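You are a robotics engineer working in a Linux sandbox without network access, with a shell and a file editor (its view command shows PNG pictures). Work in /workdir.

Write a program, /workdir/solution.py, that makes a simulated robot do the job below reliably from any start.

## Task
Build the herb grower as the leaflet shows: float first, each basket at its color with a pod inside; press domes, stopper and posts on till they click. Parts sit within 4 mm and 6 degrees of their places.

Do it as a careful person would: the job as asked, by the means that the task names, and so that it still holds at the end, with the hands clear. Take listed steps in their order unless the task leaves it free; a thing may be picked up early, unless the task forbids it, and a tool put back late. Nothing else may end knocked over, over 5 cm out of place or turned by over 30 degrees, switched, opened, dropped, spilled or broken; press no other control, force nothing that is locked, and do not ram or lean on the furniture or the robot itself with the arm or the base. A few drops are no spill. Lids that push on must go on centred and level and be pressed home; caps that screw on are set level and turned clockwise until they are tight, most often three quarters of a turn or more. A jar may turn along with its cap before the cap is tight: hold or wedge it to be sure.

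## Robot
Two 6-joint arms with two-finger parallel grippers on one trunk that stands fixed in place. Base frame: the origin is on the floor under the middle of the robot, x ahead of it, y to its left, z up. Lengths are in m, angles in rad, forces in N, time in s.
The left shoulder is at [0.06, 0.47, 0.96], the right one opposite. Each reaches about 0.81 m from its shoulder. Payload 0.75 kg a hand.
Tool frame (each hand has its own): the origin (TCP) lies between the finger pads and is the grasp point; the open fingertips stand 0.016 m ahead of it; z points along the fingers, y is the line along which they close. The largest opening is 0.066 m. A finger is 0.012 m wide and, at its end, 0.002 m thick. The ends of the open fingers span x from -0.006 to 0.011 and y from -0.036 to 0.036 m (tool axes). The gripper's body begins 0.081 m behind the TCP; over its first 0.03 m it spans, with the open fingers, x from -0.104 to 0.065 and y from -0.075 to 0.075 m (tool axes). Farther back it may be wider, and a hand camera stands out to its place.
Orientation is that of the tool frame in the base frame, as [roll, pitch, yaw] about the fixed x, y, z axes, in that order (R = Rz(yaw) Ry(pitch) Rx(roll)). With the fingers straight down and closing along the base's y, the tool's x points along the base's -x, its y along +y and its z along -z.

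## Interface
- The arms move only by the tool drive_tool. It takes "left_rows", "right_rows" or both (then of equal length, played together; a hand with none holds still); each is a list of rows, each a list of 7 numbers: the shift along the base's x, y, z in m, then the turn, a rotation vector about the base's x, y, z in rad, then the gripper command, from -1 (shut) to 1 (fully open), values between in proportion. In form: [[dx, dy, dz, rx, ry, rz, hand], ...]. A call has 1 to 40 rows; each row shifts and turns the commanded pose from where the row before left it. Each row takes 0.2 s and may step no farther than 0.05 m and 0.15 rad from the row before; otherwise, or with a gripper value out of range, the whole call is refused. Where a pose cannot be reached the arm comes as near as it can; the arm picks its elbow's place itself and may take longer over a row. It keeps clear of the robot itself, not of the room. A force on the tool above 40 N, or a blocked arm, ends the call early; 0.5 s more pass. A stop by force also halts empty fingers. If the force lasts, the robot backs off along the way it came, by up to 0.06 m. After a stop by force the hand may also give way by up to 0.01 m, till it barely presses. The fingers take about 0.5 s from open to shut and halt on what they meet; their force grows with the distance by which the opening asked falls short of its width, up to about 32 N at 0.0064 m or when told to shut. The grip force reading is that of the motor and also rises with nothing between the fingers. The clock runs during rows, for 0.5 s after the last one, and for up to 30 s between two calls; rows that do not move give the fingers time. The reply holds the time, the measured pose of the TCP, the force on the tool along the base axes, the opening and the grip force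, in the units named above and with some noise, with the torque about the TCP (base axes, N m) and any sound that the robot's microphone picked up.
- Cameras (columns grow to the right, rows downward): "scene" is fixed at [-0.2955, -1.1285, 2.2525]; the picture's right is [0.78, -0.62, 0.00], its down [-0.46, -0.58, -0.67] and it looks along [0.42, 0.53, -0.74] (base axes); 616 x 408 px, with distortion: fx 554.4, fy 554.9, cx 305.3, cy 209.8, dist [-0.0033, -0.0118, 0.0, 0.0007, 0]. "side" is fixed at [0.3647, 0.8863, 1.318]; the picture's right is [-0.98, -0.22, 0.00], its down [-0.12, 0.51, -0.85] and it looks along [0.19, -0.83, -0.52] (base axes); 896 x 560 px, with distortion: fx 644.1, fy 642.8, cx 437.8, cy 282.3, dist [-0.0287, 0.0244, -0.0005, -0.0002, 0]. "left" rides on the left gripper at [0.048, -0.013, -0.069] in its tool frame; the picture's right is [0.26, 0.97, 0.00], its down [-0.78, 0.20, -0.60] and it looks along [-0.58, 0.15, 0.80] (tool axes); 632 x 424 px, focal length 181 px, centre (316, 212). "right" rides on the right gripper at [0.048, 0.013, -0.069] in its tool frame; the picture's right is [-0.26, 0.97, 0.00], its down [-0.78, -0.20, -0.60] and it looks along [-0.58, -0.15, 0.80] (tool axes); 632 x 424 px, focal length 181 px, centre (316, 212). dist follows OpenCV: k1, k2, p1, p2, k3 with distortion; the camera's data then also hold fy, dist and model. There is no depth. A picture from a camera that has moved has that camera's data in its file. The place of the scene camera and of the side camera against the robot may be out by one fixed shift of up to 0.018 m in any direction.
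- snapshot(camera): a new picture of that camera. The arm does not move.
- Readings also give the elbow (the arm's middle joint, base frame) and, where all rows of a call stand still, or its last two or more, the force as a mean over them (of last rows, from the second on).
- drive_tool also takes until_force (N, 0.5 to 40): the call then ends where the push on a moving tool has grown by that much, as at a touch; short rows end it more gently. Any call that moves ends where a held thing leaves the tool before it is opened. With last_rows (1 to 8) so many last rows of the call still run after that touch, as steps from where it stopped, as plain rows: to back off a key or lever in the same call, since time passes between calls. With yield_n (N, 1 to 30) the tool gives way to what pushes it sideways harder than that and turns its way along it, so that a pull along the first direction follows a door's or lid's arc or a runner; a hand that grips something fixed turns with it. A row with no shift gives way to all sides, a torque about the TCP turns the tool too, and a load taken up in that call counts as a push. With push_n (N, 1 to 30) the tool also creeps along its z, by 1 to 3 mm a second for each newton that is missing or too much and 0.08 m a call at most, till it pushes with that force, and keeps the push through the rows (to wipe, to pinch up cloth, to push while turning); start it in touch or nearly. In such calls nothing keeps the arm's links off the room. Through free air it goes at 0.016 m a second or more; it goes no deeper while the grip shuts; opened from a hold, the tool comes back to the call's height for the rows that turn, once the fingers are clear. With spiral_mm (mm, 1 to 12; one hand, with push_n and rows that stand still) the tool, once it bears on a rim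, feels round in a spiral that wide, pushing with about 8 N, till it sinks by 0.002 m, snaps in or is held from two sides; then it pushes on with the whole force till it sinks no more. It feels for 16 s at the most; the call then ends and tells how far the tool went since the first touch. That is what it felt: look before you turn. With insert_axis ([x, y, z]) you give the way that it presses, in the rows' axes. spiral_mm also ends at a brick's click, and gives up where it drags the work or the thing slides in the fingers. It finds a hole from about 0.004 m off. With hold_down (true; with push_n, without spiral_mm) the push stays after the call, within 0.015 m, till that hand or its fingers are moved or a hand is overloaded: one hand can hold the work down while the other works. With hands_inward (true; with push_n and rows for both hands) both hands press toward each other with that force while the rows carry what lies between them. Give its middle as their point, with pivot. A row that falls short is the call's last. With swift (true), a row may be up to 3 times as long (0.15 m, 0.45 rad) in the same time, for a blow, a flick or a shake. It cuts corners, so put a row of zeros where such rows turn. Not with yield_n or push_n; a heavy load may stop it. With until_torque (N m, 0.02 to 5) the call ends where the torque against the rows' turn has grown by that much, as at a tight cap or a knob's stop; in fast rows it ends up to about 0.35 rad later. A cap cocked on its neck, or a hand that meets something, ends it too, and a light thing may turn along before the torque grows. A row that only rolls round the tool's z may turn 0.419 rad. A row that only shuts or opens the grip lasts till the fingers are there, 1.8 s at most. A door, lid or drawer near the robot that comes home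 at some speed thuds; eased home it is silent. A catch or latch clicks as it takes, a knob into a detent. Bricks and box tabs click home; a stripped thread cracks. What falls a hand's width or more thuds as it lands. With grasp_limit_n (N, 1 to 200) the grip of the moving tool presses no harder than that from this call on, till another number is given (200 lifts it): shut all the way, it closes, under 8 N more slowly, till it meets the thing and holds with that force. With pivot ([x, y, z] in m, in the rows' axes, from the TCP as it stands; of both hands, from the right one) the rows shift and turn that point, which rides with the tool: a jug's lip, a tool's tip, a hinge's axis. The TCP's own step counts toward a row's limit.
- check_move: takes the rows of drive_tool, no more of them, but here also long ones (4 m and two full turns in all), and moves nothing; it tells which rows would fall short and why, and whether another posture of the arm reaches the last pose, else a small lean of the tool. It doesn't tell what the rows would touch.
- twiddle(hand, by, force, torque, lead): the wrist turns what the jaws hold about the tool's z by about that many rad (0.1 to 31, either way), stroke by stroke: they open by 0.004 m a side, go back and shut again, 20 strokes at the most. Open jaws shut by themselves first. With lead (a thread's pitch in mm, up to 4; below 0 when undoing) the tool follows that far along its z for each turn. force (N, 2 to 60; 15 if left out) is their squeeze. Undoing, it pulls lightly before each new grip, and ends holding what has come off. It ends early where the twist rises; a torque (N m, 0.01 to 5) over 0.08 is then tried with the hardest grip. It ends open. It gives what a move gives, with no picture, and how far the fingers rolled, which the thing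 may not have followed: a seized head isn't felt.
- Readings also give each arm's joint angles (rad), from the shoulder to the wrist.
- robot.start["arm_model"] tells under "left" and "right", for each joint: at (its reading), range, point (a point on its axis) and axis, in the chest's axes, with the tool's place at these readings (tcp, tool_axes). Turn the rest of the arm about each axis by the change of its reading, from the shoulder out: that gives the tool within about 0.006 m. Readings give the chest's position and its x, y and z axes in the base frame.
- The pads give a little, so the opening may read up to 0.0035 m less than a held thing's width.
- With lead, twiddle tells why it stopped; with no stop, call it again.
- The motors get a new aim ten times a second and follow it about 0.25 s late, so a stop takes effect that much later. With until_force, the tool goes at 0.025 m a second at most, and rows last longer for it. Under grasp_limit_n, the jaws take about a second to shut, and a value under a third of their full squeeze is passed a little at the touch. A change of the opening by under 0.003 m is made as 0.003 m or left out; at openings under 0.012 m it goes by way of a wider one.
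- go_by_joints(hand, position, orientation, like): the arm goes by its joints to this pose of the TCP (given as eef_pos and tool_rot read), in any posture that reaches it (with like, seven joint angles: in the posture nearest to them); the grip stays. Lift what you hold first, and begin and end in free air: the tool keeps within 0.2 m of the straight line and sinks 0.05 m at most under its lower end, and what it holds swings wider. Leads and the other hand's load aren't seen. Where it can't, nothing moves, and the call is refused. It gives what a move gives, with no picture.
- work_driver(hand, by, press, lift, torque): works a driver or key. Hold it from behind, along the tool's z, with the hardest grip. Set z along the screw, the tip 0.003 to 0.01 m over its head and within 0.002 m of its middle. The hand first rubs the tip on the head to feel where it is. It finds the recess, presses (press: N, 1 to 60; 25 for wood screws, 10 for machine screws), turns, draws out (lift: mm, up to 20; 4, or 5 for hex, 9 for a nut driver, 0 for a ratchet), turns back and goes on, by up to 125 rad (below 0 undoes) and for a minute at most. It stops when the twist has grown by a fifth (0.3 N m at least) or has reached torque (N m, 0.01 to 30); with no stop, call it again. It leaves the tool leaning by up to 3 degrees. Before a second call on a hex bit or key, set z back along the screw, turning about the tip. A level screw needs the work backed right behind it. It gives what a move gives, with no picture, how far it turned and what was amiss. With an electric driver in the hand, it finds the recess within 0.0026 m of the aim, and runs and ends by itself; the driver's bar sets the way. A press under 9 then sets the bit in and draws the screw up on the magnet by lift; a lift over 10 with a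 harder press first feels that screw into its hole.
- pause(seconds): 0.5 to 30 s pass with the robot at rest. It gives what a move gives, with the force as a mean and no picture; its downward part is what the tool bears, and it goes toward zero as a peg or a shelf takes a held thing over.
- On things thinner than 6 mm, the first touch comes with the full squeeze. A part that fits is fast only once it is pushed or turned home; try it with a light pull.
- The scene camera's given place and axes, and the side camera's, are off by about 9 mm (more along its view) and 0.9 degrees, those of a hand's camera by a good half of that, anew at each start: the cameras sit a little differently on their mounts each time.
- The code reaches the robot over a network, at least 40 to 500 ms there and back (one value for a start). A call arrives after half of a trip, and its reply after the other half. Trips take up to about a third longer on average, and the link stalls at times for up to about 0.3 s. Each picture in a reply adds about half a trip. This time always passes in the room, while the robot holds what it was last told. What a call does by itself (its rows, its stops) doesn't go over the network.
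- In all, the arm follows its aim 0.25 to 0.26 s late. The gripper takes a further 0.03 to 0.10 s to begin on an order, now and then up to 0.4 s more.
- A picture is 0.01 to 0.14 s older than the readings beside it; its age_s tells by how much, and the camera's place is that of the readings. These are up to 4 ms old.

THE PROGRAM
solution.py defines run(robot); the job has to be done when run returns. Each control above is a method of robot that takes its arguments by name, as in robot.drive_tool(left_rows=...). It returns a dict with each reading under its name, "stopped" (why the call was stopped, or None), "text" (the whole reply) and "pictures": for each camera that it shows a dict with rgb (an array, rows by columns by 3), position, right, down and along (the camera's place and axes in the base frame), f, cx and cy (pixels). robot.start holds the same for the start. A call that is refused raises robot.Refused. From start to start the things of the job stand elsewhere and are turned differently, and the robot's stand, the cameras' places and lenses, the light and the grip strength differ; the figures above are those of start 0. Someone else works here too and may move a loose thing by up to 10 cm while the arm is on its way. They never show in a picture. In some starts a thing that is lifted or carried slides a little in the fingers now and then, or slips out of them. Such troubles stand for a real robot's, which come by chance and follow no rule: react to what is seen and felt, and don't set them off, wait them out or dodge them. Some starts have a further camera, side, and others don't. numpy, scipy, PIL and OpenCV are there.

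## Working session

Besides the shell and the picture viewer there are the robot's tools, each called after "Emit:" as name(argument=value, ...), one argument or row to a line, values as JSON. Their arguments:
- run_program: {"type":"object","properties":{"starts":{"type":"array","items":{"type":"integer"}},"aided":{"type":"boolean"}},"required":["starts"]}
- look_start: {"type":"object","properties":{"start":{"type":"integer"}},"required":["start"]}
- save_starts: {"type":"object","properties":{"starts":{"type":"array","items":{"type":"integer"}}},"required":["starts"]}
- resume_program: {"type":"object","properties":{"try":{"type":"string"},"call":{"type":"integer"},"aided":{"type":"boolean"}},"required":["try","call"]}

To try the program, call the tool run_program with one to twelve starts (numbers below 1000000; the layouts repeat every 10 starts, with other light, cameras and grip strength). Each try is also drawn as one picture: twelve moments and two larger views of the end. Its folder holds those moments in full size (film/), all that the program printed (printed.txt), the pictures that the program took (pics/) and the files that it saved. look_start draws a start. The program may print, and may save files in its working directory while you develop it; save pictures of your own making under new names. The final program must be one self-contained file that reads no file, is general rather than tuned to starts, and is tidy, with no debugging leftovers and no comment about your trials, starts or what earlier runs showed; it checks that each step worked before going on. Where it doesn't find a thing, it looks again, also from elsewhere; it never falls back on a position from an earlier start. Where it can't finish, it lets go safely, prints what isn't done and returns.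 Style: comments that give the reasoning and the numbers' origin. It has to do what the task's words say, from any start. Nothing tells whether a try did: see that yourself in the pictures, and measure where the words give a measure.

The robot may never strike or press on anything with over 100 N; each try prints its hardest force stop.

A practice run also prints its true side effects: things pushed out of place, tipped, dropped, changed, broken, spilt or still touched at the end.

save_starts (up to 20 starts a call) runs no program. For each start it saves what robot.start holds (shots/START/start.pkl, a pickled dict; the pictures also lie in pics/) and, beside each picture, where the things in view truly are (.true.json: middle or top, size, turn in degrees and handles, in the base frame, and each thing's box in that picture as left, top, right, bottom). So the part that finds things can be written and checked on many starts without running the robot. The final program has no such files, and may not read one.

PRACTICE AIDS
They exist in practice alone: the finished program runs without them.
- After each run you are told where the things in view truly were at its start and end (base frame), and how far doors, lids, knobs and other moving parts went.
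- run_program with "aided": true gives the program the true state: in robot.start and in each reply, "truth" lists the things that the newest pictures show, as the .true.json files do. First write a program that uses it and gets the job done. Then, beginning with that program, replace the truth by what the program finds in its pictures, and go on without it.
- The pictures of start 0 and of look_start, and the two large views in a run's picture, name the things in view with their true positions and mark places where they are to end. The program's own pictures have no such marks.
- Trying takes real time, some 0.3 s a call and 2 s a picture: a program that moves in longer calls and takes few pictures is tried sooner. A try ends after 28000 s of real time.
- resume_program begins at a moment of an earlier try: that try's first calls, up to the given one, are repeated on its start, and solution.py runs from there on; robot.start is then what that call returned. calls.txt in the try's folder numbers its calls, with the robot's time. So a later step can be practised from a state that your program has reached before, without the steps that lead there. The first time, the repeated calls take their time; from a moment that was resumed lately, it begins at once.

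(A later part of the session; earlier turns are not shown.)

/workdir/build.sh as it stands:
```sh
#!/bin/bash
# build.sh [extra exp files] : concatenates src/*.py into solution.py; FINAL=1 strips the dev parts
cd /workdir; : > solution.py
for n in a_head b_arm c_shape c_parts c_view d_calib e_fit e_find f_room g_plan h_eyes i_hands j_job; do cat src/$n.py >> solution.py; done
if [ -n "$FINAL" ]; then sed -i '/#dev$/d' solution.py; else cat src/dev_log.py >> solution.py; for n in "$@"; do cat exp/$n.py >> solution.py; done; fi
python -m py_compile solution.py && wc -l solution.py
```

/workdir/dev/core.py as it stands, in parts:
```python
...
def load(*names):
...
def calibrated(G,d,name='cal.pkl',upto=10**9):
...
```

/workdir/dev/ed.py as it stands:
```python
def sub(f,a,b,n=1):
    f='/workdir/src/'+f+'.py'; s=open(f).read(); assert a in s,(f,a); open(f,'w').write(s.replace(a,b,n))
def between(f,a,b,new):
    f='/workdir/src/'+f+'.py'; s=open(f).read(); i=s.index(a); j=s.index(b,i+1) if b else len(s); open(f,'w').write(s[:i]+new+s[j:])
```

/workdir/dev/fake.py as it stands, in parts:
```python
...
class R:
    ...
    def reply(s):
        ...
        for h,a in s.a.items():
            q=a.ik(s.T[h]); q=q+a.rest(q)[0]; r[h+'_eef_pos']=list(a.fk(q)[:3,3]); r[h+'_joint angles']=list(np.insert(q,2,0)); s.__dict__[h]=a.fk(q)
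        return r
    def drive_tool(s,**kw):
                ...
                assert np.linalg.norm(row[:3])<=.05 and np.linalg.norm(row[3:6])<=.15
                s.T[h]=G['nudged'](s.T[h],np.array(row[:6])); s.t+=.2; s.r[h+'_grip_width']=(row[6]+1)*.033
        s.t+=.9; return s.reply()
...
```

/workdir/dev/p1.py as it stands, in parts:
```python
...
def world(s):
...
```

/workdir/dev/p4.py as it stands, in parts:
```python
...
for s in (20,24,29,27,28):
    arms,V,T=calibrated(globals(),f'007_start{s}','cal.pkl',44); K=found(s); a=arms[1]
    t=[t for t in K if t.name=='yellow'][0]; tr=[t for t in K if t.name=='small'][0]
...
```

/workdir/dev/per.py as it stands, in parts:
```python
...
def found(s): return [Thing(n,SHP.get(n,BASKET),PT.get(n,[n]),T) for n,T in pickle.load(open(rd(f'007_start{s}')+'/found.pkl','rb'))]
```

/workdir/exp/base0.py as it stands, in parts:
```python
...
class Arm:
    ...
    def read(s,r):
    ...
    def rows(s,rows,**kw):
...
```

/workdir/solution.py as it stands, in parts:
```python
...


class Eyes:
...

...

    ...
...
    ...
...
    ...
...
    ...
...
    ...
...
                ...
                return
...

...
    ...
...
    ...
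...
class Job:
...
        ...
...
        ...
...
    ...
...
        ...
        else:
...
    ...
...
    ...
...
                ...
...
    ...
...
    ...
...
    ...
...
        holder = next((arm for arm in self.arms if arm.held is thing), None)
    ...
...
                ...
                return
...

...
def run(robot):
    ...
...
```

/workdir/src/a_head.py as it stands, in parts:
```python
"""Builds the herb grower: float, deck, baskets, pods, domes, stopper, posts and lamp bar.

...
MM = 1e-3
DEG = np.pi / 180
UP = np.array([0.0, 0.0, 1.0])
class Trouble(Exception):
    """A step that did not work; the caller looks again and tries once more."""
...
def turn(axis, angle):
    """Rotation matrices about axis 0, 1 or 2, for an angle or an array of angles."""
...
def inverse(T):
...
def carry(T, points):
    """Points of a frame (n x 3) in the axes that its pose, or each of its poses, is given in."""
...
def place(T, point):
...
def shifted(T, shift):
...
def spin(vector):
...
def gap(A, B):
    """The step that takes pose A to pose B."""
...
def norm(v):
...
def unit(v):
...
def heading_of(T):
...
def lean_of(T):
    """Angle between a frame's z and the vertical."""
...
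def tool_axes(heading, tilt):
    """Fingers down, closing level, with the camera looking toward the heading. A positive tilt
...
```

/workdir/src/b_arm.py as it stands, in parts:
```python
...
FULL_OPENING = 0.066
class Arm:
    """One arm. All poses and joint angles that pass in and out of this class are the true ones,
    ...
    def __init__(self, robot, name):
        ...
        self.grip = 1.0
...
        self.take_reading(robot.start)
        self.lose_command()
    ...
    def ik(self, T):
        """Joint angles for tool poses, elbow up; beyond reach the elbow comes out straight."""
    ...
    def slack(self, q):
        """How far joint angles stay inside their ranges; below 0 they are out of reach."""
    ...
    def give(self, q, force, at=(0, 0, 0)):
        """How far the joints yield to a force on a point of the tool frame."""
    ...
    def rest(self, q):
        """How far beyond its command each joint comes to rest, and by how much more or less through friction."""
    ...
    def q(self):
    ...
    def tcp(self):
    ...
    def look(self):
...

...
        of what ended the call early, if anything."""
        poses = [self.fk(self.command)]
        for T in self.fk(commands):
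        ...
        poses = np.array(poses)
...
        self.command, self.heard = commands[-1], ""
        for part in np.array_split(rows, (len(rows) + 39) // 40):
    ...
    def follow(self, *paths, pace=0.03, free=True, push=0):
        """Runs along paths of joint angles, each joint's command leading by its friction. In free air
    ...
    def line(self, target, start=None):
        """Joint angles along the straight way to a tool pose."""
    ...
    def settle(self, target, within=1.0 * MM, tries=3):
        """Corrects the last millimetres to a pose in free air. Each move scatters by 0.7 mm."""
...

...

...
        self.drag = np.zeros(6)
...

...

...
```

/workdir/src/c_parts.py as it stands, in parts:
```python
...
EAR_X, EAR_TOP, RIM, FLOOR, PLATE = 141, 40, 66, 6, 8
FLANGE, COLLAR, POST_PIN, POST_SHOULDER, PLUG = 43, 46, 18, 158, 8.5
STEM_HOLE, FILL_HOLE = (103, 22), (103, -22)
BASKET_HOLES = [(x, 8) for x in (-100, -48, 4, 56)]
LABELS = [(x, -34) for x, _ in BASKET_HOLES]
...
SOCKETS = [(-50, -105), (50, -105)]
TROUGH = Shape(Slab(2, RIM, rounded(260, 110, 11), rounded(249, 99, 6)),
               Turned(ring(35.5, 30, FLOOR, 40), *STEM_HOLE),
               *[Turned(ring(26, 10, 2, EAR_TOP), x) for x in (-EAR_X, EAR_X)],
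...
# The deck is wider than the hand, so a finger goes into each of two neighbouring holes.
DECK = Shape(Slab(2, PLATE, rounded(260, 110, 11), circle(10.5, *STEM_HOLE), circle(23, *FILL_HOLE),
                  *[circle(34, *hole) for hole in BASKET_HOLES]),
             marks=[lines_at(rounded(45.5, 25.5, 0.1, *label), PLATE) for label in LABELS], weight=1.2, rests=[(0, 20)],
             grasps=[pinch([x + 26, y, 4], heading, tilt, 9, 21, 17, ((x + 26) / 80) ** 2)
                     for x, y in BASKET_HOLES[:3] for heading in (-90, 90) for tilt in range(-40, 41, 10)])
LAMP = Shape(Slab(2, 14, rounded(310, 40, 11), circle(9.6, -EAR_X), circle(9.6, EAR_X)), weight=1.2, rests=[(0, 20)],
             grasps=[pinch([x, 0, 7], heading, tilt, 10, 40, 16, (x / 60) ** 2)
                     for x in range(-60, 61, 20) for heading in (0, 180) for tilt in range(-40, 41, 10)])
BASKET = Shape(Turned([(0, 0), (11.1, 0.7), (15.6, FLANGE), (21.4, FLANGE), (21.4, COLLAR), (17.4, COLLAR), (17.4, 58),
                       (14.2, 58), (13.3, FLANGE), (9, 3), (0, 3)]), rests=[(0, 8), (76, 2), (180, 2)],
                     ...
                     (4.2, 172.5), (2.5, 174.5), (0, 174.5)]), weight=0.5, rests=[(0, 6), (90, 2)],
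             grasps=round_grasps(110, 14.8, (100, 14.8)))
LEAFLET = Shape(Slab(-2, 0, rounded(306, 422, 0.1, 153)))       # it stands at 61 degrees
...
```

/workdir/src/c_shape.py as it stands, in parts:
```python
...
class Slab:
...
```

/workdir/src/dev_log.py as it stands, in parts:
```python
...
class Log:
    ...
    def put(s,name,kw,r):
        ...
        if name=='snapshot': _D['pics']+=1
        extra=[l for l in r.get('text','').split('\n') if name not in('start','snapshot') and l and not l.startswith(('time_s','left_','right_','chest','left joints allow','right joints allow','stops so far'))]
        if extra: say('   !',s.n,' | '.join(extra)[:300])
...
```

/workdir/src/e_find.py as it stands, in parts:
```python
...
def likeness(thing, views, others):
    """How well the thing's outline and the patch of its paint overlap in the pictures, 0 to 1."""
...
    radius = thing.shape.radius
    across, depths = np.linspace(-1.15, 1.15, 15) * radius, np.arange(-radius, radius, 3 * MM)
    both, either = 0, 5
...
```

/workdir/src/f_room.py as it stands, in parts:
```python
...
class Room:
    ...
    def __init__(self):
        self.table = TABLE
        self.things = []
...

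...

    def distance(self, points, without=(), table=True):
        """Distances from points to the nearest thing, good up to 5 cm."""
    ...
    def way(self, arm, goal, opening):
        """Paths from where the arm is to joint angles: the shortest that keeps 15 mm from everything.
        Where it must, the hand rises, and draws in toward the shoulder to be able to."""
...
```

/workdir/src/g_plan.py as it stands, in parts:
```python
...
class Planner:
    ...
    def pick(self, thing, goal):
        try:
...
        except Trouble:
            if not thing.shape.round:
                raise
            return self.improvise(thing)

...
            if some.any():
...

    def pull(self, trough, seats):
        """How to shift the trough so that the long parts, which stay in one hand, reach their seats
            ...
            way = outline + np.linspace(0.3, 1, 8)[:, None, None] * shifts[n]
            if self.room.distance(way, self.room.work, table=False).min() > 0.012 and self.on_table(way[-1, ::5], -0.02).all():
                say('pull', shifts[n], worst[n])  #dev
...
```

```bash
cd /workdir
cat > /tmp/e.py <<'EOF'
import sys; sys.path.insert(0,'/workdir/dev')
from ed import *
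sub('b_arm','''        self.held, self.hold = None, None       # the thing in the hand, and its pose in the tool frame
''','''        # The thing in the hand, its pose in the tool frame, and the grasp that took it.
        self.held, self.hold, self.grasp = None, None, None
''')
sub('b_arm','''    def send(self, commands, **options):
        """Plays joint commands, one a row. Returns the text of what ended the call early, if anything."""
''','''    def send(self, commands, grip=None, **options):
        """Plays joint commands, one a row, with a new grip from the second row on. Returns the text
        of what ended the call early, if anything."""
''')
sub('b_arm','''        rows = np.c_[gap(poses[:-1], poses[1:]), np.full(len(poses) - 1, self.grip)]
''','''        rows = np.c_[gap(poses[:-1], poses[1:]).round(7), np.full(len(poses) - 1, self.grip)]
        if grip is not None:
            rows[1:, 6] = self.grip = grip
''')
between('b_arm','    def set_opening',None,'''    def press(self, target, force, at):
        """Goes to a pose and bears down there with a force, at a point of the tool frame. The joints'
        commands run ahead by just what that force bends them, so that nothing pushes sideways."""
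        return self.follow(self.line(target), pace=1 * MM, free=False, push=self.give(self.q, -force * UP, at))

    def ease(self, grip=None, **options):
        """Takes the joints' commands back to where friction alone holds the arm still."""
        self.drag = np.zeros(6)
        return self.send(np.tile(self.read - self.rest(self.read)[0], (4, 1)), grip, **options)

    def set_opening(self, width):
        self.ease(float(np.clip(2 * width / FULL_OPENING - 1, -1, 1)))

    def shut(self, force):
        self.ease(-1.0, grasp_limit_n=force)
''')
sub('c_parts','''               hidden=[Slab(0, FLOOR, rounded(256, 106, 9))])
''','''               hidden=[Slab(0, FLOOR, rounded(256, 106, 9))],
               grasps=[pinch([x, y, RIM - 10], heading + flip, tilt, 10, 5.5, 24)
                       for x, y, heading in [(x, y, 0) for x in range(-100, 101, 25) for y in (-52.2, 52.2)]
                       + [(x, y, 90) for x in (-127.2, 127.2) for y in (-27, 27)]
                       for flip in (0, 180) for tilt in range(-40, 41, 10)])
''')
sub('c_parts','round_grasps(130, 14.8, (100, 14.8))','round_grasps(110, 14.8, (100, 14.8))')
sub('e_find','''    radius = thing.shape.radius
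    across''','''    if not thing.paints:
        return 0.3              # bare metal mirrors its surroundings; its edges alone have to tell
    radius = thing.shape.radius
    across''')
sub('f_room','''        self.things = []
''','''        self.things = []
        self.work = []          # the trough and what is mounted on it
''')
sub('f_room','''    def distance(self, points, without''','''    def move_work(self, before, after):
        for thing in self.work:
            thing.pose = after @ inverse(before) @ thing.pose

    def distance(self, points, without''')
sub('dev_log',"('time_s','left_','right_','chest')","('time_s','left_','right_','chest','left joints allow','right joints allow','stops so far')")
sub('g_plan','''        try:
            move = self.next_move(thing, goal)
        except Trouble:
            if not thing.shape.round:
                raise
            return self.improvise(thing)
        return move
''','''        try:
            return self.next_move(thing, goal)
        except Trouble:
            if not thing.shape.round:
                raise
            return self.improvise(thing)

    def wall_pinch(self, trough, shift):
        """Where to take the trough to drag it: near the line through its middle, or it would swing round."""
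        tools = tool_poses(TROUGH, [trough.pose, shifted(trough.pose, shift)], TROUGH.grasps)[:, :, 0]
        lever = np.abs(np.cross(tools[0, :, :3, 3] - trough.middle, unit(shift))[:, 2])
        costs = np.array([strain(arm, tools).sum(0) + 25 * lever for arm in self.arms])
        for arm, own in zip(self.arms, costs):
            some = np.isfinite(own)
            if some.any():
                own[some] += self.crowding(arm, tools[0, some], TROUGH.grasps[0].opening, trough)
        a, k = np.unravel_index(costs.argmin(), costs.shape)
        if np.isinf(costs[a, k]):
            raise Trouble("no hand reaches the trough")
        return Move(self.arms[a], TROUGH.grasps[k], tools[0, k], costs[a, k], False)
''')
sub('g_plan','''        others = [trough] + [thing for thing in self.room.things if trough.distance(thing.middle[None] * [1, 1, 0] + trough.middle[2] * UP, 0)[0] < 0.02]
''','')
sub('g_plan','self.room.distance(way, others, table=False)','self.room.distance(way, self.room.work, table=False)')
EOF
python /tmp/e.py
cat > src/h_eyes.py <<'EOF'


# ---------------------------------------------------------------- looking

# Tool poses that show the whole work place, 6 cm above the tallest part, and that turn the hand
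# enough to calibrate the arm: x, y (m), heading and tilt (degrees).
SURVEY = {"left": [(.50, .45, 0, 10), (.53, .47, -60, 5), (.57, .48, -110, 15), (.48, .37, -160, -15), (.56, .37, 65, 15),
                   (.51, .40, -20, 30), (.52, .29, -80, 25), (.45, .18, -35, 25), (.44, .13, 35, 10), (.50, .25, -130, 10)],
          "right": [(.49, -.31, 0, 10), (.55, -.33, 75, 15), (.52, -.25, 130, 5), (.45, -.30, 170, -20), (.55, -.35, 20, 35),
                    (.51, -.28, -50, 10), (.49, -.19, 40, 25), (.42, -.12, -15, 15), (.47, -.13, 105, 15), (.42, -.08, 55, 40)]}
SURVEY_HEIGHT = {"left": 1.0, "right": 0.98}
WORK_PLACE = (0.3, -0.6), (0.88, 0.76)
FOUND = 0.28                # a thing that is there scores about 0.5, a bare place at most 0.15
PADS = np.array([1, 0, 11]) * MM        # where the fingertips bear on a thing, in the tool frame


def levelled(thing):
    """The thing's pose without a lean that is too slight to be real."""
    if lean_of(thing.pose) > 6 * DEG or thing.shape is LEAFLET:
        return thing.pose
    R = turn(2, heading_of(thing.pose))
    return pose(thing.middle - R @ thing.shape.middle, R)


class Eyes:
    """Keeps the room's picture of the things true."""

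    def __init__(self, room, arms):
        self.room, self.arms, self.surveys = room, arms, 0

    def park(self, arm):
        home = pose([0.28, 0.56 * arm.side, 1.08], tool_axes(0.3 * arm.side, 0))
        if norm(arm.tcp - home[:3, 3]) > 0.05:
            self.room.travel(arm, home)

    def use(self, arm):
        """Only one arm is over the table at a time."""
        for other in self.arms:
            if other is not arm:
                self.park(other)

    def survey(self):
        """Pictures of the whole work place; each survey looks from other sides than the one before."""
        views, swivel = [], (0, 25, -25)[self.surveys % 3]
        self.surveys += 1
        for arm in self.arms:
            self.use(arm)
            for x, y, heading, tilt in SURVEY[arm.name]:
                T = pose([x, y, SURVEY_HEIGHT[arm.name]], tool_axes((heading + swivel) * DEG, tilt * DEG))
                if arm.slack(arm.ik(T)) > 0 and self.room.clearance(arm, arm.ik(T), arm.opening, loaded=True) > 0.02:
                    self.room.travel(arm, T)
                    views.append(arm.look())
        return views

    def locate(self, alike, poses, views):
        """Gives things of one kind the best of these poses, once fitted. Returns those that got none."""
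        missing = list(alike)
        others = [thing for thing in self.room.things if thing not in alike]
        for score, edges, paint, trial in ranked(alike[0], poses, views, others):
            taken = any(norm(trial.middle - thing.middle) < 0.02 for thing in alike if thing not in missing)
            if missing and score > FOUND and not taken:
                thing = missing.pop(0)
                say('locate', thing.name, edges, paint, 'lean', lean_of(trial.pose) / DEG, trial.middle * 1000, '' if thing.pose is None else (trial.middle - thing.middle) * 1000)  #dev
                self.put(thing, levelled(trial))
            elif missing and not taken: say('  weak', trial.name, edges, paint, trial.middle * 1000)  #dev
        return missing

    def put(self, thing, T):
        """The trough, and once it is on the deck, stand for all that is mounted."""
        if thing in self.room.work and thing is self.anchor:
            self.room.move_work(thing.pose, T)
        thing.pose = T
        if thing not in self.room.things:
            self.room.things.append(thing)

    @property
    def anchor(self):
        return next((thing for thing in self.room.work if thing.shape is DECK), self.room.work[0])

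    def candidates(self, thing, views, low, high, places):
        level = self.room.table
        if thing.shape is DECK and thing in self.room.work:
            level += (RIM * MM - DECK.rests[0][1])
        return guesses(thing, views, level, low, high, places) if thing.paints else []

    def inspect(self, thing, arm):
        """Finds out from two sides how a thing lies. If it has gone, it is looked for in the 10 cm
        around, then everywhere."""
        self.use(arm)
        for reach, distance, count in ((0.02, 0.17, 2), (0.13, 0.27, 3), (None, 0, 0)):
            views = [] if reach else self.survey()
            for _ in range(count):
                views.append(self.room.look_at(arm, thing.middle, distance + 0.5 * thing.shape.radius, views))
            spot = thing.middle[:2]
            area = (spot - reach - thing.shape.radius, spot + reach + thing.shape.radius) if reach else WORK_PLACE
            missing = self.locate([thing], [thing.pose] + self.candidates(thing, views, *area, 2), views)
            for view in views: note('inspect', view, [thing], self.room)  #dev
            if not missing:
                thing.views = views if count == 2 else []
                for other in self.room.things:
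                    if other is not thing and other.shape.round and other not in self.room.work + [arm.held]:
                        if thing.views and norm(other.middle - thing.middle) < 0.12:
                            self.confirm(other, views)
                return
        raise Trouble(f"the {thing.name} is nowhere to be seen")

    def confirm(self, thing, views, shift=2.5, lean=None):
        """Whether a thing is where it was; if so, its pose is made exact. Shift (mm) and lean (degrees)
        say how far off it may be. Unless told otherwise, a level thing stays level."""
        trial, views = thing.at(thing.pose), showing(thing, views)
        others = [other for other in self.room.things if other is not thing]
        lean = lean or (2 if lean_of(thing.pose) > 1 * DEG else 0.01)
        edges = fit([trial], views, [spread(trial, shift, 0.6 * shift, lean, 2 if thing.shape.round else 1)], others)[0]
        paint = likeness(trial, views, others)
        say('confirm', thing.name, edges, paint, (trial.middle - thing.middle) * 1000, gap(thing.pose, trial.pose)[3:] / DEG)  #dev
        if edges * (paint + 0.2) < 0.7 * FOUND:
            return False
        self.put(thing, trial.pose)
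        return True

    def in_hand(self, arm, view):
        """Measures how the held thing sits. The pads fix it across; along them it may have slid or swung."""
        thing, R, pads = arm.held, view.tool[:3, :3], place(view.tool, PADS)
        others, results = [other for other in self.room.things if other is not thing], []
        for slide, swing in itertools.product((0, 5 * MM, 10 * MM), np.array([0, 10, -10, 22, -22]) * DEG):
            T = view.tool @ pose(PADS) @ pose(R=turn(1, swing)) @ pose(-PADS) @ arm.hold
            trial = thing.at(shifted(T, -slide * UP))
            S = np.zeros((6, 6))
            S[:3, :3], S[3:, 3:] = R * [2.5 * MM, 0.7 * MM, 2.5 * MM], R * [1.5 * DEG, 4 * DEG, 1.5 * DEG]
            S[:3, 3:] = np.cross(S[3:, 3:].T, trial.pose[:3, 3] - pads).T
            edges, paint = fit([trial], [view], [S], others)[0], likeness(trial, [view], others)
            results.append((edges * (paint + 0.2) * (1 if results else 1.2), edges, paint, trial))
        score, edges, paint, trial = max(results, key=lambda result: result[0])
        hold = inverse(view.tool) @ trial.pose
        say('in hand', thing.name, [r[3] for r in results].index(trial), edges, paint, 'first', results[0][1], results[0][2], (place(hold @ inverse(arm.hold), PADS) - PADS) * 1000, gap(arm.hold, hold)[3:] / DEG, 'w', arm.opening * 1000)  #dev
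        if score > 0.7 * FOUND:
            arm.hold, thing.pose = hold, arm.tool @ hold

    def label_colours(self, deck, views, colours):
        """The colours in the order of the deck's labels."""
        patch = np.array([(x, y, PLATE) for x in range(-20, 21, 4) for y in (-10, -8, 8, 10)])
        points = np.array([carry(deck.pose, (patch + [*label, 0]) * MM) for label in LABELS])
        share = {colour: votes(showing(deck, views)[:6], [colour], points).mean(1) for colour in colours}
        say('labels', {c: np.round(s * 100) for c, s in share.items()})  #dev
        return max(itertools.permutations(colours), key=lambda order: sum(share[c][k] for k, c in enumerate(order)))
EOF
cat > src/i_hands.py <<'EOF'


# ---------------------------------------------------------------- handling

class Seat:
    """Where a part belongs: a point (mm) of the thing that bears it, and how deep (mm) it goes in on
    its way there. A part that fingers cannot follow is let go above its seat and slides the rest."""

    def __init__(self, name, bases, point, depth, clicks=False, slides=0):
        self.name, self.bases, self.point = name, bases, np.array(point) * MM
        self.depth, self.clicks, self.slides = depth * MM, clicks, slides * MM

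    @property
    def pose(self):
        points = [place(base.pose, self.point) for base in self.bases]
        along = points[-1] - points[0] if len(points) > 1 else self.bases[0].pose[:3, 0]
        return pose(np.mean(points, 0), turn(2, np.arctan2(along[1], along[0])))

    @property
    def release(self):
        return shifted(self.pose, self.slides * UP)


def squared(hold):
    """A round thing's pose in the tool frame after the pads have centred it and turned it square to them."""
    axis = hold[:3, 2]
    pinched = hold[:3, 3] + axis * ((PADS - hold[:3, 3]) @ axis)
    return pose(pinched * [1, 0, 1], spin(np.cross(axis, unit(axis * [1, 0, 1])))) @ pose(-pinched) @ hold


def aim(arm, goal, near):
    """The tool's pose that puts the held thing at a goal; a round thing keeps the turn it has near there."""
    R = (near @ arm.hold)[:3, :3]
    if arm.held.shape.round:
        goal = pose(goal[:3, 3], spin(np.cross(R[:, 2], goal[:3, 2])) @ R)
    return goal @ inverse(arm.hold)


class Hands:
    def __init__(self, room, eyes):
        self.room, self.eyes = room, eyes

    def rise(self, arm, height=LIFT):
        """Straight up, as far as the arm reaches."""
        path = arm.line(shifted(arm.tool, height * UP))
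        path = path[np.cumprod(arm.slack(path) > min(0, arm.slack(arm.q)) - 0.04) > 0]
        return arm.follow(path, pace=0.012, free=False) if len(path) else None

    def take(self, thing, move):
        """Checks from above that the thing is still there, goes down and shuts the fingers on it."""
        arm, grasp = move.arm, move.grasp
        self.eyes.use(arm)
        arm.grip = 2 * grasp.opening / FULL_OPENING - 1
        self.room.travel(arm, shifted(move.tool, LIFT * UP))
        planned, view = thing.pose, arm.look()
        there = self.eyes.confirm(thing, [view])
        note('hover', view, [thing], self.room)  #dev
        if not there:
            thing.views = []
            raise Trouble(f"the {thing.name} is not where it was")
        target = thing.pose @ inverse(planned) @ move.tool
        above = shifted(target, min(LIFT, (thing.shape.radius + thing.middle[2] + 0.018 - target[2, 3])) * UP)
        arm.settle(above)
        stop = arm.follow(arm.line(target), pace=0.01, free=False)
        miss = gap(arm.tool, target)
        if not stop and 1.2 * MM < norm(miss[:3]) < 4 * MM:
            stop = arm.follow(arm.line(target), pace=0.004, free=False)
        say('down', miss * 1000, gap(arm.tool, target) * 1000, 'tilt', np.degrees(np.arccos(-target[2, 2])))  #dev
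        thing.views = []
        if stop or norm(gap(arm.tool, target)[:3]) > 4 * MM:
            self.rise(arm)
            raise Trouble(f"the fingers met something on their way to the {thing.name}")
        hold = squared(inverse(arm.tool) @ thing.pose) if thing.shape.round else inverse(grasp.pose)
        arm.shut(thing.shape.squeeze)
        say('shut', thing.name, arm.opening * 1000, (grasp.width or 0) * 1000, arm.reply[arm.name + '_grip_force'], gap(target, arm.tool) * 1000)  #dev
        # The pads give by up to 3.5 mm.
        if arm.opening < 2 * MM or grasp.width and not -6 * MM < arm.opening - grasp.width < 4 * MM:
            arm.set_opening(grasp.opening)
            self.rise(arm)
            raise Trouble(f"the fingers did not close well on the {thing.name}")
        return hold

    def pick(self, thing, move):
        arm = move.arm
        arm.hold, arm.held, arm.grasp = self.take(thing, move), thing, move.grasp
        if thing in self.room.work:
            self.room.work.remove(thing)
        self.rise(arm)
        self.look_at_hand(arm)

    def look_at_hand(self, arm):
        if arm.opening < 2 * MM:
            raise Trouble(f"the {arm.held.name} has slipped out")
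        view = arm.look()
        self.eyes.in_hand(arm, view)
        note('held', view, [arm.held], self.room)  #dev
        return view

    def let_go(self, arm):
        arm.ease()
        thing, arm.held = arm.held, None
        arm.set_opening(max(arm.grasp.opening, arm.opening + 8 * MM))
        self.rise(arm)
        return thing

    def drag(self, trough, move, shift):
        arm = move.arm
        self.take(trough, move)
        start = arm.tool
        arm.follow(arm.line(shifted(start, shift)), pace=0.006, free=False)
        self.room.move_work(start, shifted(start, (arm.tcp - start[:3, 3]) * [1, 1, 0]))
        arm.set_opening(move.grasp.opening)
        self.rise(arm)

    def set_down(self, move):
        """Puts the held thing on a free place, to be taken anew."""
        arm = move.arm
        goal = move.tool @ arm.hold
        self.room.travel(arm, shifted(move.tool, 0.03 * UP))
        self.look_at_hand(arm)
        target = aim(arm, goal, move.tool)
        arm.follow(arm.line(shifted(target, -1.5 * MM * UP)), pace=0.006, free=False)
        say('set down', gap(target, arm.tool) * 1000, goal[:3, 3] * 1000)  #dev
        thing = self.let_go(arm)
        thing.pose = shifted(goal, (thing.pose[:3, 3] - goal[:3, 3]) * [1, 1, 0])
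        view = arm.look()
        if self.eyes.confirm(thing, [view]) and lean_of(goal) < 1 * DEG:
            thing.views = [view]
        note('set down', view, [thing], self.room)  #dev

    def vantage(self, arm, tool, seat):
        """A pose near the seat from which neither the held thing nor the fingers hide it."""
        shifts = np.array([r * turn(2, heading)[:, 0] for r in (0, 0.02, 0.04) for heading in HEADINGS[::2]])
        T = shifted(tool, shifts + (seat.depth + 0.02) * UP)
        eye = place(T, arm.stated_mount[:3, 3])
        sight = unit(seat.release[:3, 3] + seat.depth * UP - eye)
        own = carry(T, np.vstack([hand_spheres(arm.opening, arm.side)[:42, :3], carry(arm.hold, arm.held.shape.skin)]))
        free = norm(np.cross(own - eye[:, None], sight[:, None])).min(1)
        room = self.room.clearance(arm, arm.ik(T), arm.opening, loaded=True)
        score = np.minimum(free, 0.022) - 0.1 * norm(shifts) + 3 * np.minimum(room, 0.01) + np.minimum(arm.slack(arm.ik(T)), 0)
        return T[score.argmax()]

    def line_up(self, arm, seat):
        """Measures the held thing and its seat in one picture, so that the camera's errors drop out."""
        view = self.look_at_hand(arm)
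        anchor = self.eyes.anchor
        if not self.eyes.confirm(anchor, [view]):
            anchor.views = []
            note('work gone', view, [anchor], self.room)  #dev
            raise Trouble("the trough is not where it was")
        for base in seat.bases:
            if base is not anchor:
                self.eyes.confirm(base, [view], 1.2, 1 if base.shape is POST else None)
        note('line up', view, [arm.held, anchor] + seat.bases, self.room)  #dev

    def insert(self, move, seat):
        """Lowers the held part into its seat. If it lands on the rim, it is lifted and tried a little aside."""
        arm, tool = move.arm, move.tool
        thing = arm.held
        self.room.travel(arm, self.vantage(arm, tool, seat))
        self.line_up(arm, seat)
        for aside in np.array([(0, 0), (0, 0), (1, 0), (-1, 0), (0, 1), (0, -1), (1, 1), (-1, -1), (1, -1), (-1, 1)]) * 1.5 * MM:
            tool = aim(arm, seat.release, tool)
            arm.follow(arm.line(shifted(tool, (seat.depth + 6 * MM) * UP)), pace=0.01)
            self.line_up(arm, seat)
            tool = aim(arm, seat.release, tool)
            target = shifted(tool, np.append(aside, 0))
            arm.settle(shifted(target, (seat.depth + 4 * MM) * UP), within=0.6 * MM, tries=4)
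            say('above', aside * 1000, gap(target, arm.tool) * 1000, 'tilt', np.degrees(np.arccos(-target[2, 2])))  #dev
            if self.lower(arm, target, seat):
                break
            self.rise(arm, max(5 * MM, target[2, 3] + seat.depth + 5 * MM - arm.tcp[2]))
        else:
            raise Trouble(f"the {thing.name} does not go in")
        self.let_go(arm)
        thing.pose = shifted(seat.pose, (thing.pose[:3, 3] - seat.pose[:3, 3]) * [1, 1, 0])
        view = arm.look()
        self.eyes.confirm(self.eyes.anchor, [view])
        seen = self.eyes.confirm(thing, [view], 2, 2)
        say('seated?', thing.name, seen, gap(seat.pose, thing.pose)[:3] * 1000, lean_of(thing.pose) / DEG)  #dev
        note('seated', view, [thing, self.eyes.anchor], self.room)  #dev
        self.room.work.append(thing)

    def lower(self, arm, target, seat):
        """Whether the part went home. 3 mm of command beyond a contact press with about 2 N."""
        def short():
            return place(arm.tool, arm.hold[:3, 3])[2] - seat.release[2, 3]

        for height in sorted({max(seat.depth - 8 * MM, -1.5 * MM), -1.5 * MM}, reverse=True):
            arm.follow(arm.line(shifted(target, height * UP)), pace=0.004, free=False)
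            say('lower', height * 1000, short() * 1000, gap(target, arm.tool) * 1000, arm.reply[arm.name + '_wrist_force'])  #dev
            if short() > max(height, 0) + 3 * MM and not seat.clicks:
                return False
        if not seat.clicks:
            return True
        for force in (5, 10, 15, 20, 26, 32):
            arm.press(shifted(target, -1.5 * MM * UP), force, arm.hold[:3, 3])
            say('press', force, short() * 1000, gap(target, arm.tool) * 1000, arm.reply[arm.name + '_wrist_force'], arm.opening * 1000)  #dev
            if "click" in arm.heard or short() > seat.depth - 2 * MM and force >= 10:
                break
        clicked = "click" in arm.heard
        arm.ease()
        say('eased', short() * 1000, clicked)  #dev
        return clicked or short() < 1.5 * MM
EOF
cat > src/j_job.py <<'EOF'


# ---------------------------------------------------------------- the job

COLOURS = ("green", "purple", "yellow", "red")


class Job:
    def __init__(self, robot):
        self.arms = [Arm(robot, "left"), Arm(robot, "right")]
        self.room = Room()
        self.eyes, self.planner = Eyes(self.room, self.arms), Planner(self.room, self.arms)
        self.hands = Hands(self.room, self.eyes)
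        self.trough, self.deck = Thing("trough", TROUGH, ["white"]), Thing("deck", DECK, ["bamboo"])
        self.lamp, self.float = Thing("lamp bar", LAMP, ["white"]), Thing("float", FLOAT, ["cork", "orange"])
        self.stopper = Thing("stopper", STOPPER, ["blue"])
        self.baskets = [Thing(f"{colour} basket", BASKET, [colour]) for colour in COLOURS]
        self.pods = [Thing("pod", POD, ["peat"]) for _ in COLOURS]
        self.domes = [Thing("dome", DOME, ["clear"]) for _ in COLOURS]
        self.posts = [Thing("post", POST) for _ in SOCKETS]
        self.trays = [Thing("small tray", SMALL_TRAY, ["grey", "clear"]), Thing("large tray", LARGE_TRAY, ["grey", "clear", "bamboo"])]
        self.leaflet = Thing("leaflet", LEAFLET, ["white"])
        self.left_to_do = ["everything"]

    def take_stock(self):
        """Calibrates the arms and finds all things, the large and plain ones first."""
        eyes, room, views = self.eyes, self.room, []
        for arm in self.arms:
            self.hands.rise(arm, max(1.04 - arm.tcp[2], 0.005))
        kinds = [[thing] for thing in (self.trough, self.deck, self.lamp, *self.baskets, self.float, self.stopper)]
        kinds += [self.pods, self.domes, self.trays[:1], self.trays[1:], self.posts, [self.leaflet]]
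        for _ in range(3):
            views += eyes.survey()
            calibrate(self.arms, views)
            say('calibrated', [arm.errors * 1000 for arm in self.arms])  #dev
            for arm in self.arms:
                arm.white = white_of([view for view in views if view.arm is arm])
            for k, alike in enumerate(kinds):
                kinds[k] = alike and eyes.locate(alike, self.places_for(alike, views), views)
            if not any(kinds):
                break
        else:
            raise Trouble("these are nowhere to be seen: " + ", ".join(thing.name for alike in kinds for thing in alike))
        room.table, room.work = np.mean([tray.pose[2, 3] for tray in self.trays]), [self.trough]
        order = eyes.label_colours(self.deck, views, COLOURS)
        self.baskets = [self.baskets[COLOURS.index(colour)] for colour in order]
        note('stock', views[-1], [], room)  #dev

    def places_for(self, alike, views):
        """The large tray is mostly covered and the posts have no colour, so what they are next to leads to them."""
        shape, tray = alike[0].shape, self.trays[1]
        if shape is LEAFLET:
            return leaflet_guesses(views, self.room.table)
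        if shape is POST:
            return [] if tray.pose is None else [tray.pose @ pose(np.array([*socket, 8]) * MM) for socket in SOCKETS]
        if shape is LARGE_TRAY:
            return [] if self.deck.pose is None else [self.deck.pose @ pose([0, -0.062, -0.020])]
        return self.eyes.candidates(alike[0], views, *WORK_PLACE, len(alike) + 2)

    def stages(self):
        """The leaflet's steps: for each seat the parts that fit it."""
        trough, deck = [self.trough], [self.deck]
        ears = [Seat("post", trough, (x, 0, EAR_TOP - POST_PIN), POST_PIN, clicks=True) for x in (-EAR_X, EAR_X)]
        return [[(Seat("float", trough, (*STEM_HOLE, FLOOR), 34), [self.float])],
                [(Seat("deck", trough, (0, 0, RIM), 24), deck)],
                [(Seat(basket.name, deck, (*hole, PLATE - FLANGE), FLANGE), [basket]) for basket, hole in zip(self.baskets, BASKET_HOLES)],
                [(Seat(f"pod in the {basket.name}", [basket], (0, 0, 3), 33, slides=22), self.pods) for basket in self.baskets],
                [(Seat(f"dome on the {basket.name}", [basket], (0, 0, COLLAR), 12, clicks=True), self.domes) for basket in self.baskets],
                [(Seat("stopper", deck, (*FILL_HOLE, PLATE - PLUG), PLUG, clicks=True), [self.stopper])],
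                [(ear, self.posts) for ear in ears],
                [(Seat("lamp bar", self.posts, (0, 0, POST_SHOULDER), 16.5), [self.lamp])]]

    def nearest_arm(self, thing):
        return min(self.arms, key=lambda arm: norm(arm.shoulder - thing.middle))

    def place_trough(self):
        """Drags the trough nearer if a post or the lamp bar would not reach it."""
        trough = [self.trough]
        seats = [(self.deck, Seat("", trough, (0, 0, RIM), 0)), (self.lamp, Seat("", trough, (0, 0, 180), 0))]
        seats += [(post, Seat("", trough, (x, 0, EAR_TOP - POST_PIN), 0)) for post, x in zip(self.posts, (-EAR_X, EAR_X))]
        for _ in range(4):
            if not self.trough.views:
                self.eyes.inspect(self.trough, self.nearest_arm(self.trough))
                continue
            shift = self.planner.pull(self.trough, seats)
            if shift is None:
                return
            self.hands.drag(self.trough, self.planner.wall_pinch(self.trough, shift), shift)

    def recover(self):
        """After a mishap: notes what has left the hand, and gets the hand clear."""
        for arm in self.arms:
            if arm.held and arm.opening < 2 * MM:
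                thing, arm.held = arm.held, None
                thing.pose = thing.shape.resting(thing.middle * [1, 1, 0] + self.room.table * UP)

    def advance(self, thing, seat):
        """One step of the part's way to its seat."""
        holder = next((arm for arm in self.arms if arm.held is thing), None)
        anchor = self.eyes.anchor
        if anchor is self.trough and not holder:
            self.place_trough()
        if not anchor.views:
            self.eyes.inspect(anchor, holder or self.nearest_arm(anchor))
        elif holder:
            move = self.planner.next_move(thing, seat.release)
            say('place', thing.name, move.arm.name, move.last, move.cost)  #dev
            self.hands.insert(move, seat) if move.last else self.hands.set_down(move)
        elif not thing.views:
            self.eyes.inspect(thing, self.nearest_arm(thing))
        else:
            move = self.planner.pick(thing, seat.release)
            say('pick', thing.name, move.arm.name, move.cost)  #dev
            self.hands.pick(thing, move)

    def mount(self, thing, seat):
        troubles = 0
        for _ in range(30):
            try:
                self.advance(thing, seat)
            except Trouble as trouble:
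                say('TROUBLE', trouble)  #dev
                troubles += 1
                self.recover()
                if troubles > 3:
                    raise
            if thing in self.room.work:
                return
        raise Trouble(f"the {thing.name} does not get to its place")

    def build(self):
        self.take_stock()
        stages = self.stages()
        self.left_to_do = [seat.name for stage in stages for seat, _ in stage]
        for stage in stages:
            while stage:
                # Standing parts go first and near ones before far ones: that makes room round the others.
                seat, thing = min(((seat, thing) for seat, parts in stage for thing in parts if thing not in self.room.work),
                                  key=lambda pair: (lean_of(pair[1].pose) > 0.5) + norm(self.nearest_arm(pair[1]).shoulder - pair[1].middle))
                say('=====', seat.name)  #dev
                if thing.shape is LAMP and (self.posts[1].middle - self.posts[0].middle) @ self.trough.pose[:3, 0] < 0:
                    self.posts.reverse()
                self.mount(thing, seat)
                stage[:] = [entry for entry in stage if entry[0] is not seat]
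                self.left_to_do.remove(seat.name)

    def clear_away(self):
        for arm in self.arms:
            if arm.held:
                self.hands.set_down(self.planner.next_move(arm.held, None))
            self.eyes.park(arm)


def run(robot):
    robot = Log(robot)  #dev
    job = Job(robot)
    try:
        job.build()
    except Trouble as trouble:
        print(f"Stopped because {trouble}. Not done: {', '.join(job.left_to_do)}.")
    job.clear_away()
EOF
./build.sh
```

```text
1841 solution.py
```

```bash
cd /workdir && cat > /tmp/e.py <<'EOF'
import sys; sys.path.insert(0,'/workdir/dev')
from ed import *
sub('j_job','''        order = eyes.label_colours''','''        # The lamp bar looks the same either way round; it is taken to lie as the deck beside it does.
        if self.lamp.pose[:3, 0] @ self.deck.pose[:3, 0] < 0:
            self.lamp.pose = self.lamp.pose @ pose(R=turn(2, np.pi))
        order = eyes.label_colours''')
EOF
python /tmp/e.py; ./build.sh
cat > dev/fake2.py <<'EOF'
# kinematic stand-in with blind vision stubs: catches plain bugs in planning/handling. usage: fake2.py 20 21 ..
import sys,os,pickle,numpy as np,time
sys.path.insert(0,'/workdir/dev')
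from fake import *
os.makedirs('/tmp/f',exist_ok=True); os.chdir('/tmp/f')
for k in('pose','norm','UP','MM','DEG','lean_of'): globals()[k]=G[k]
def go(s):
    r=R(f'/workdir/runs/007_start{s}'); F=pickle.load(open(f'/workdir/runs/007_start{s}/found.pkl','rb')); G['_D'].clear()
    def stock(j):
        by={}
        for n,T in F: by.setdefault(n,[]).append(T)
        for n,L in dict(trough=[j.trough],deck=[j.deck],lamp=[j.lamp],float=[j.float],stopper=[j.stopper],pod=j.pods,dome=j.domes,post=j.posts,small=j.trays[:1],large=j.trays[1:],leaflet=[j.leaflet],**{c:[b] for c,b in zip(G['COLOURS'],j.baskets)}).items():
            for t,T in zip(L,by[n]):
                t.pose=T; t.pose=G['levelled'](t); j.room.things.append(t)
        j.room.table=np.mean([t.pose[2,3] for t in j.trays]); j.room.work=[j.trough]
        t=j.stopper; on=j.room.distance((t.middle*[1,1,0]+(j.room.table+.004)*UP)[None],[t],False)[0]<0
        t.pose=t.shape.resting(t.middle*[1,1,0]+(j.room.table+.008*on)*UP,*((np.pi/2,np.arctan2(t.pose[1,2],t.pose[0,2])) if s in(25,26) else ()))
        if j.lamp.pose[:3,0]@j.deck.pose[:3,0]<0: j.lamp.pose=j.lamp.pose@pose(R=G['turn'](2,np.pi))
        for a in j.arms: a.white=np.zeros(3); j.hands.rise(a,max(1.04-a.tcp[2],.005))
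    G['Job'].take_stock=stock
    G['fit']=lambda t,*a,**k:np.ones(len(t)); G['likeness']=lambda *a:.5; G['guesses']=lambda *a:[]
    take=G.setdefault('_take',G['Hands'].take)
    def take2(h,t,m): r.w=m.grasp.width or .03; return take(h,t,m)
    G['Hands'].take=take2
    drive=r.drive_tool
    def d2(**kw):
        o=drive(**kw)
        for h in r.a:
            if o[h+'_grip_width']<1e-4: o[h+'_grip_width']=r.w
        o['text']='click'; return o
    r.drive_tool=d2; G['note']=lambda *a:0
    t=time.time(); G['run'](r); print(s,'sim',round(r.t),'cpu',round(time.time()-t)); os.system(f"grep -v '!' out.txt > out{s}.txt; grep -E 'TROUBLE|pull|improv' out{s}.txt")
for s in sys.argv[1:]: go(int(s))
EOF
cd dev && timeout 550 python fake2.py 21 22; grep -E '=====|pick|place' /tmp/f/out21.txt | head -80 | cut -c1-100
```

```text
1844 solution.py
15 pull? worst 5.47
32 pull? worst 5.47
49 TROUBLE the fingers met something on their way to the float
49 pull? worst 5.47
56 pull? worst 5.47
71 TROUBLE the fingers met something on their way to the float
71 pull? worst 5.47
78 pull? worst 5.47
93 TROUBLE the fingers met something on their way to the float
93 pull? worst 5.47
100 pull? worst 5.47
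115 TROUBLE the fingers met something on their way to the float
14 pull? worst inf
30 pull? worst inf
47 TROUBLE the fingers met something on their way to the float
47 pull? worst inf
55 pull? worst inf
70 TROUBLE the fingers met something on their way to the float
70 pull? worst inf
77 pull? worst inf
92 TROUBLE the fingers met something on their way to the float
92 pull? worst inf
99 pull? worst inf
114 TROUBLE the fingers met something on their way to the float
Stopped because the fingers met something on their way to the float. Not done: float, deck, green basket, purple basket, yellow basket, red basket, pod in the green basket, pod in the purple basket, pod in the yellow basket, pod in the red basket, dome on the green basket, dome on the purple basket, dome on the yellow basket, dome on the red basket, stopper, post, post, lamp bar.
21 sim 120 cpu 4
Stopped because the fingers met something on their way to the float. Not done: float, deck, green basket, purple basket, yellow basket, red basket, pod in the green basket, pod in the purple basket, pod in the yellow basket, pod in the red basket, dome on the green basket, dome on the purple basket, dome on the yellow basket, dome on the red basket, stopper, post, post, lamp bar.
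22 sim 119 cpu 4
3 ===== float
32 pick float right 4.78
56 pick float right 4.78
78 pick float right 4.78
100 pick float right 4.78
```

```bash
cd /workdir && python - <<'EOF'
s=open('dev/fake.py').read()
s=s.replace("q=a.ik(s.T[h]); q=q+a.rest(q)[0]; r[","q=s.q[h]; r[")
s=s.replace("s.T[h]=G['nudged'](s.T[h],np.array(row[:6]));","s.T[h]=G['nudged'](s.T[h],np.array(row[:6])); a=s.a[h]; c=a.ik(s.T[h]); sag,lead=a.rest(c); s.q[h]=np.clip(s.q[h],c+sag-lead,c+sag+lead);")
s=s.replace("; s.t=0\n","; s.t=0; s.q={h:a.read for h,a in s.a.items()}\n")
open('dev/fake.py','w').write(s)
EOF
cat > dev/p7.py <<'EOF'
from p1 import *
def say(*a): print(*a)
import matplotlib
EOF
cat > dev/p7.py <<'EOF'
from p1 import *
def say(*a): print(*a)
class S:
    def __init__(s,T): s.pose=T
for s in range(20,30):
    arms,room,K=world(s); P=Planner(room,arms); N=lambda n:[t for t in K if t.name==n]; tr=N('trough')[0]; room.work=[tr]; at=lambda *p:S(tr.pose@pose(np.array(p)*MM))
    lamp=N('lamp')[0]
    if lamp.pose[:3,0]@N('deck')[0].pose[:3,0]<0: lamp.pose=lamp.pose@pose(R=turn(2,np.pi))
    print('==',s,tr.middle,round(heading_of(tr.pose)/DEG),[ (t.middle[:2],round(heading_of(t.pose)/DEG)) for t in K if t.name in('small','large')])
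    sh=P.pull(tr,[(N('deck')[0],at(0,0,66)),(lamp,at(0,0,180))]+[(p,at(x,0,22)) for p,x in zip(N('post'),(-141,141))])
    if sh is not None:
        m=P.wall_pinch(tr,sh); print(m.arm.name,m.cost,m.grasp.pose[:3,3]*1000)
EOF
cd dev && python p7.py
```

```text
== 20 [0.56 0.08 0.77] 27 [(array([ 0.58, -0.23]), 0), (array([0.57, 0.38]), 0)]Traceback (most recent call last):
  File "/workdir/dev/p7.py", line 10, in <module>
    sh=P.pull(tr,[(N('deck')[0],at(0,0,66)),(lamp,at(0,0,180))]+[(p,at(x,0,22)) for p,x in zip(N('post'),(-141,141))])
  File "<string>", line 281, in pull
NameError: name 'say' is not defined
```

```bash
cd /workdir/dev && sed -i "2a def say(*a): print(*a)" p1.py && python p7.py
```

```text
== 20 [0.56 0.08 0.77] 27 [(array([ 0.58, -0.23]), 0), (array([0.57, 0.38]), 0)]
pull? worst inf
pull [-0.02  0.04  0.  ] 2.640632817187761
left 0.14236303295222383 [-0.06 52.2  62.08]
== 21 [0.5  0.07 0.78] -37 [(array([ 0.57, -0.25]), 0), (array([0.57, 0.38]), 0)]
pull? worst 5.459954158046882
== 22 [0.58 0.   0.77] -133 [(array([ 0.63, -0.3 ]), 0), (array([0.63, 0.33]), 2)]
pull? worst inf
== 23 [0.49 0.16 0.77] -140 [(array([ 0.54, -0.16]), 4), (array([0.52, 0.47]), 0)]
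pull? worst 0.2651994330310809
== 24 [0.54 0.16 0.78] -151 [(array([ 0.58, -0.16]), 0), (array([0.58, 0.47]), -1)]
pull? worst 2.0020463897507272
== 25 [0.59 0.19 0.77] -157 [(array([ 0.58, -0.16]), 0), (array([0.57, 0.47]), 0)]
pull? worst 3.485001703866533
== 26 [0.54 0.21 0.77] -131 [(array([ 0.52, -0.11]), 1), (array([0.52, 0.53]), 4)]
pull? worst 0.2656350164802138
== 27 [0.5  0.2  0.78] -25 [(array([ 0.53, -0.11]), 0), (array([0.52, 0.53]), 1)]
pull? worst 1.9559449258371435
== 28 [0.55 0.2  0.77] -175 [(array([ 0.52, -0.1 ]), 0), (array([0.52, 0.53]), 0)]
pull? worst 3.1015446612322646
== 29 [0.49 0.09 0.77] 44 [(array([ 0.57, -0.26]), -1), (array([0.58, 0.38]), 0)]
pull? worst inf
```

```bash
cd /workdir/dev && cat map.py | head -30 && cat > p8.py <<'EOF'
from p1 import *
ims=[]
for s in (21,22,29):
    arms,V,T=calibrated(globals(),f'007_start{s}','cal20.pkl',20); arms,room,K=world(s)
    P=grid((.2,-.5),(.9,.6),room.table,.002); C=[];W=[]
    for v in V:
        px,d=v.project(P); w=v.at(v.clear,px)*(d>.03); C.append(np.where(w[...,None]>0,v.at(v.rgb,px),np.nan))
    im=np.nan_to_num(np.nanmedian(C,0)).astype(np.uint8).copy()
    tr=[t for t in K if t.name=='trough'][0]; Pl=Planner(room,arms); N=lambda n:[t for t in K if t.name==n]
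    lamp=N('lamp')[0]
    if lamp.pose[:3,0]@N('deck')[0].pose[:3,0]<0: lamp.pose=lamp.pose@pose(R=turn(2,np.pi))
    at=lambda *p:tr.pose@pose(np.array(p)*MM)
    shifts=grid((-0.12,-0.12),(0.121,0.121),0,0.02); print(s,'rows x -120..120, cols y')
    worst=0
    for thing,T in [(N('deck')[0],at(0,0,66)),(lamp,at(0,0,180))]+[(p,at(x,0,22)) for p,x in zip(N('post'),(-141,141))]:
        tools=tool_poses(thing.shape,[thing.pose,*shifted(T,shifts.reshape(-1,3))],thing.shape.grasps[:13 if thing.shape.round else None]); own=np.array([g.cost for g in thing.shape.grasps[:tools.shape[1]]])
        costs=[strain(a,tools).min(-1)+own for a in arms]; w=np.min([(c[0]+SEAT_COUNTS*c[1:]).min(-1) for c in costs],axis=0); worst=np.maximum(worst,w)
    o=carry(tr.pose,tr.shape.skin); cl=room.distance(o+shifts.reshape(-1,1,3),[tr],table=False).min(1)
    for a,b in zip(worst.reshape(13,13)[:8],cl.reshape(13,13)): print(' '.join(f'{min(x,99):4.1f}'+('#' if c<.005 else '+' if c<.012 else ' ') for x,c in zip(a[4:],b[4:])))
    for t in K:
        for p in carry(t.pose,t.shape.skin): cv2.circle(im,(int((p[1]+.5)/.002),int((p[0]-.2)/.002)),0,(0,255,0))
    for x in(.3,.4,.5): cv2.line(im,(0,int((x-.2)/.002)),(20,int((x-.2)/.002)),(255,255,0))
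    ims.append(im[::-1,::-1])
sheet(ims,2,scale=1.3)
EOF
python p8.py 2>/dev/null
```

```text
from per import *
def mapof(K,extra=(),k=900):
    im=np.full((int(.62*k),int(1.4*k),3),255,np.uint8)
    px=lambda p:np.int32(np.stack([(0.75-p[...,1])*k,(0.88-p[...,0])*k],-1))
    for s in(1,-1):
        for r,c in((.596,(0,160,0)),(.665,(200,200,0)),(.698,(255,120,0)),(.74,(255,0,0))): cv2.circle(im,tuple(px(np.array([.06,.47*s]))),int(r*k),c,1,cv2.LINE_AA)
    C={'green':(0,150,0),'purple':(120,0,200),'yellow':(220,180,0),'red':(220,0,0),'float':(255,100,0),'stopper':(0,0,255),'pod':(90,50,20),'dome':(0,200,200),'deck':(200,150,60)}
    for t in K:
        for p in px(carry(t.pose,t.shape.lines[:,:3])): cv2.circle(im,tuple(p),1,C.get(t.name,(110,110,110)),-1)
    for p in extra: cv2.circle(im,tuple(px(np.array(p))),2,(255,0,255),-1)
    return im
if __name__=='__main__':
    sheet([mapof(found(s),k=560) for s in range(20,30)],2,labels=list(range(10)))
21 rows x -120..120, cols y
 3.4   1.9   1.9   1.2   0.9   0.8   0.3   0.3   0.3 
 3.5   3.2   1.9   1.9   1.1   0.9   0.8   0.3   0.3+
 3.5   3.5   3.0   1.9   1.9   1.2   0.9   0.8+  0.4#
 5.4   3.5   3.5   3.0   2.0   1.9   1.3   0.9#  0.9#
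 5.5   5.4   3.5   3.5   3.1   2.0   1.9#  1.9#  0.9#
 7.9   5.5   5.4   3.6   3.5   3.5+  2.0#  2.0#  1.9#
 8.1   8.0   5.5   5.5   3.8   3.5+  3.5#  2.1#  2.0#
99.0   8.1   7.9   5.5   5.5   4.4+  3.5#  3.5#  3.0#
22 rows x -120..120, cols y
99.0  99.0  99.0  99.0  99.0   6.4+  1.9#  1.9#  1.9#
99.0  99.0  99.0  99.0  99.0  99.0+ 99.0#  2.7#  1.9#
99.0  99.0  99.0  99.0  99.0  99.0+ 99.0# 99.0#  6.1#
99.0  99.0  99.0  99.0  99.0  99.0+ 99.0# 99.0# 99.0#
99.0  99.0  99.0  99.0  99.0  99.0  99.0# 99.0# 99.0#
99.0  99.0  99.0  99.0  99.0  99.0  99.0# 99.0# 99.0#
99.0  99.0  99.0  99.0  99.0  99.0  99.0# 99.0# 99.0#
99.0  99.0  99.0  99.0  99.0  99.0  99.0# 99.0# 99.0#
29 rows x -120..120, cols y
 0.3   0.3   0.3   0.3   0.3#  0.3#  0.3#  0.3#  0.3#
 0.3   0.3   0.3   0.3   0.3#  0.3#  0.3#  0.3#  0.3#
 0.6   0.3   0.3   0.3   0.3#  0.3#  0.3#  0.3#  0.3#
 5.6   0.5   0.3   0.3   0.3#  0.3#  0.3#  0.3#  0.3#
99.0   6.4   0.4   0.3   0.3#  0.3#  0.3#  0.3#  0.3#
99.0  99.0   3.6   0.4   0.3#  0.3#  0.3#  0.3#  0.3#
99.0+ 99.0  99.0   3.1   0.5#  0.3#  0.3#  0.3#  0.3#
99.0+ 99.0  99.0  99.0   2.8#  0.9#  0.3#  0.3#  0.3#
```

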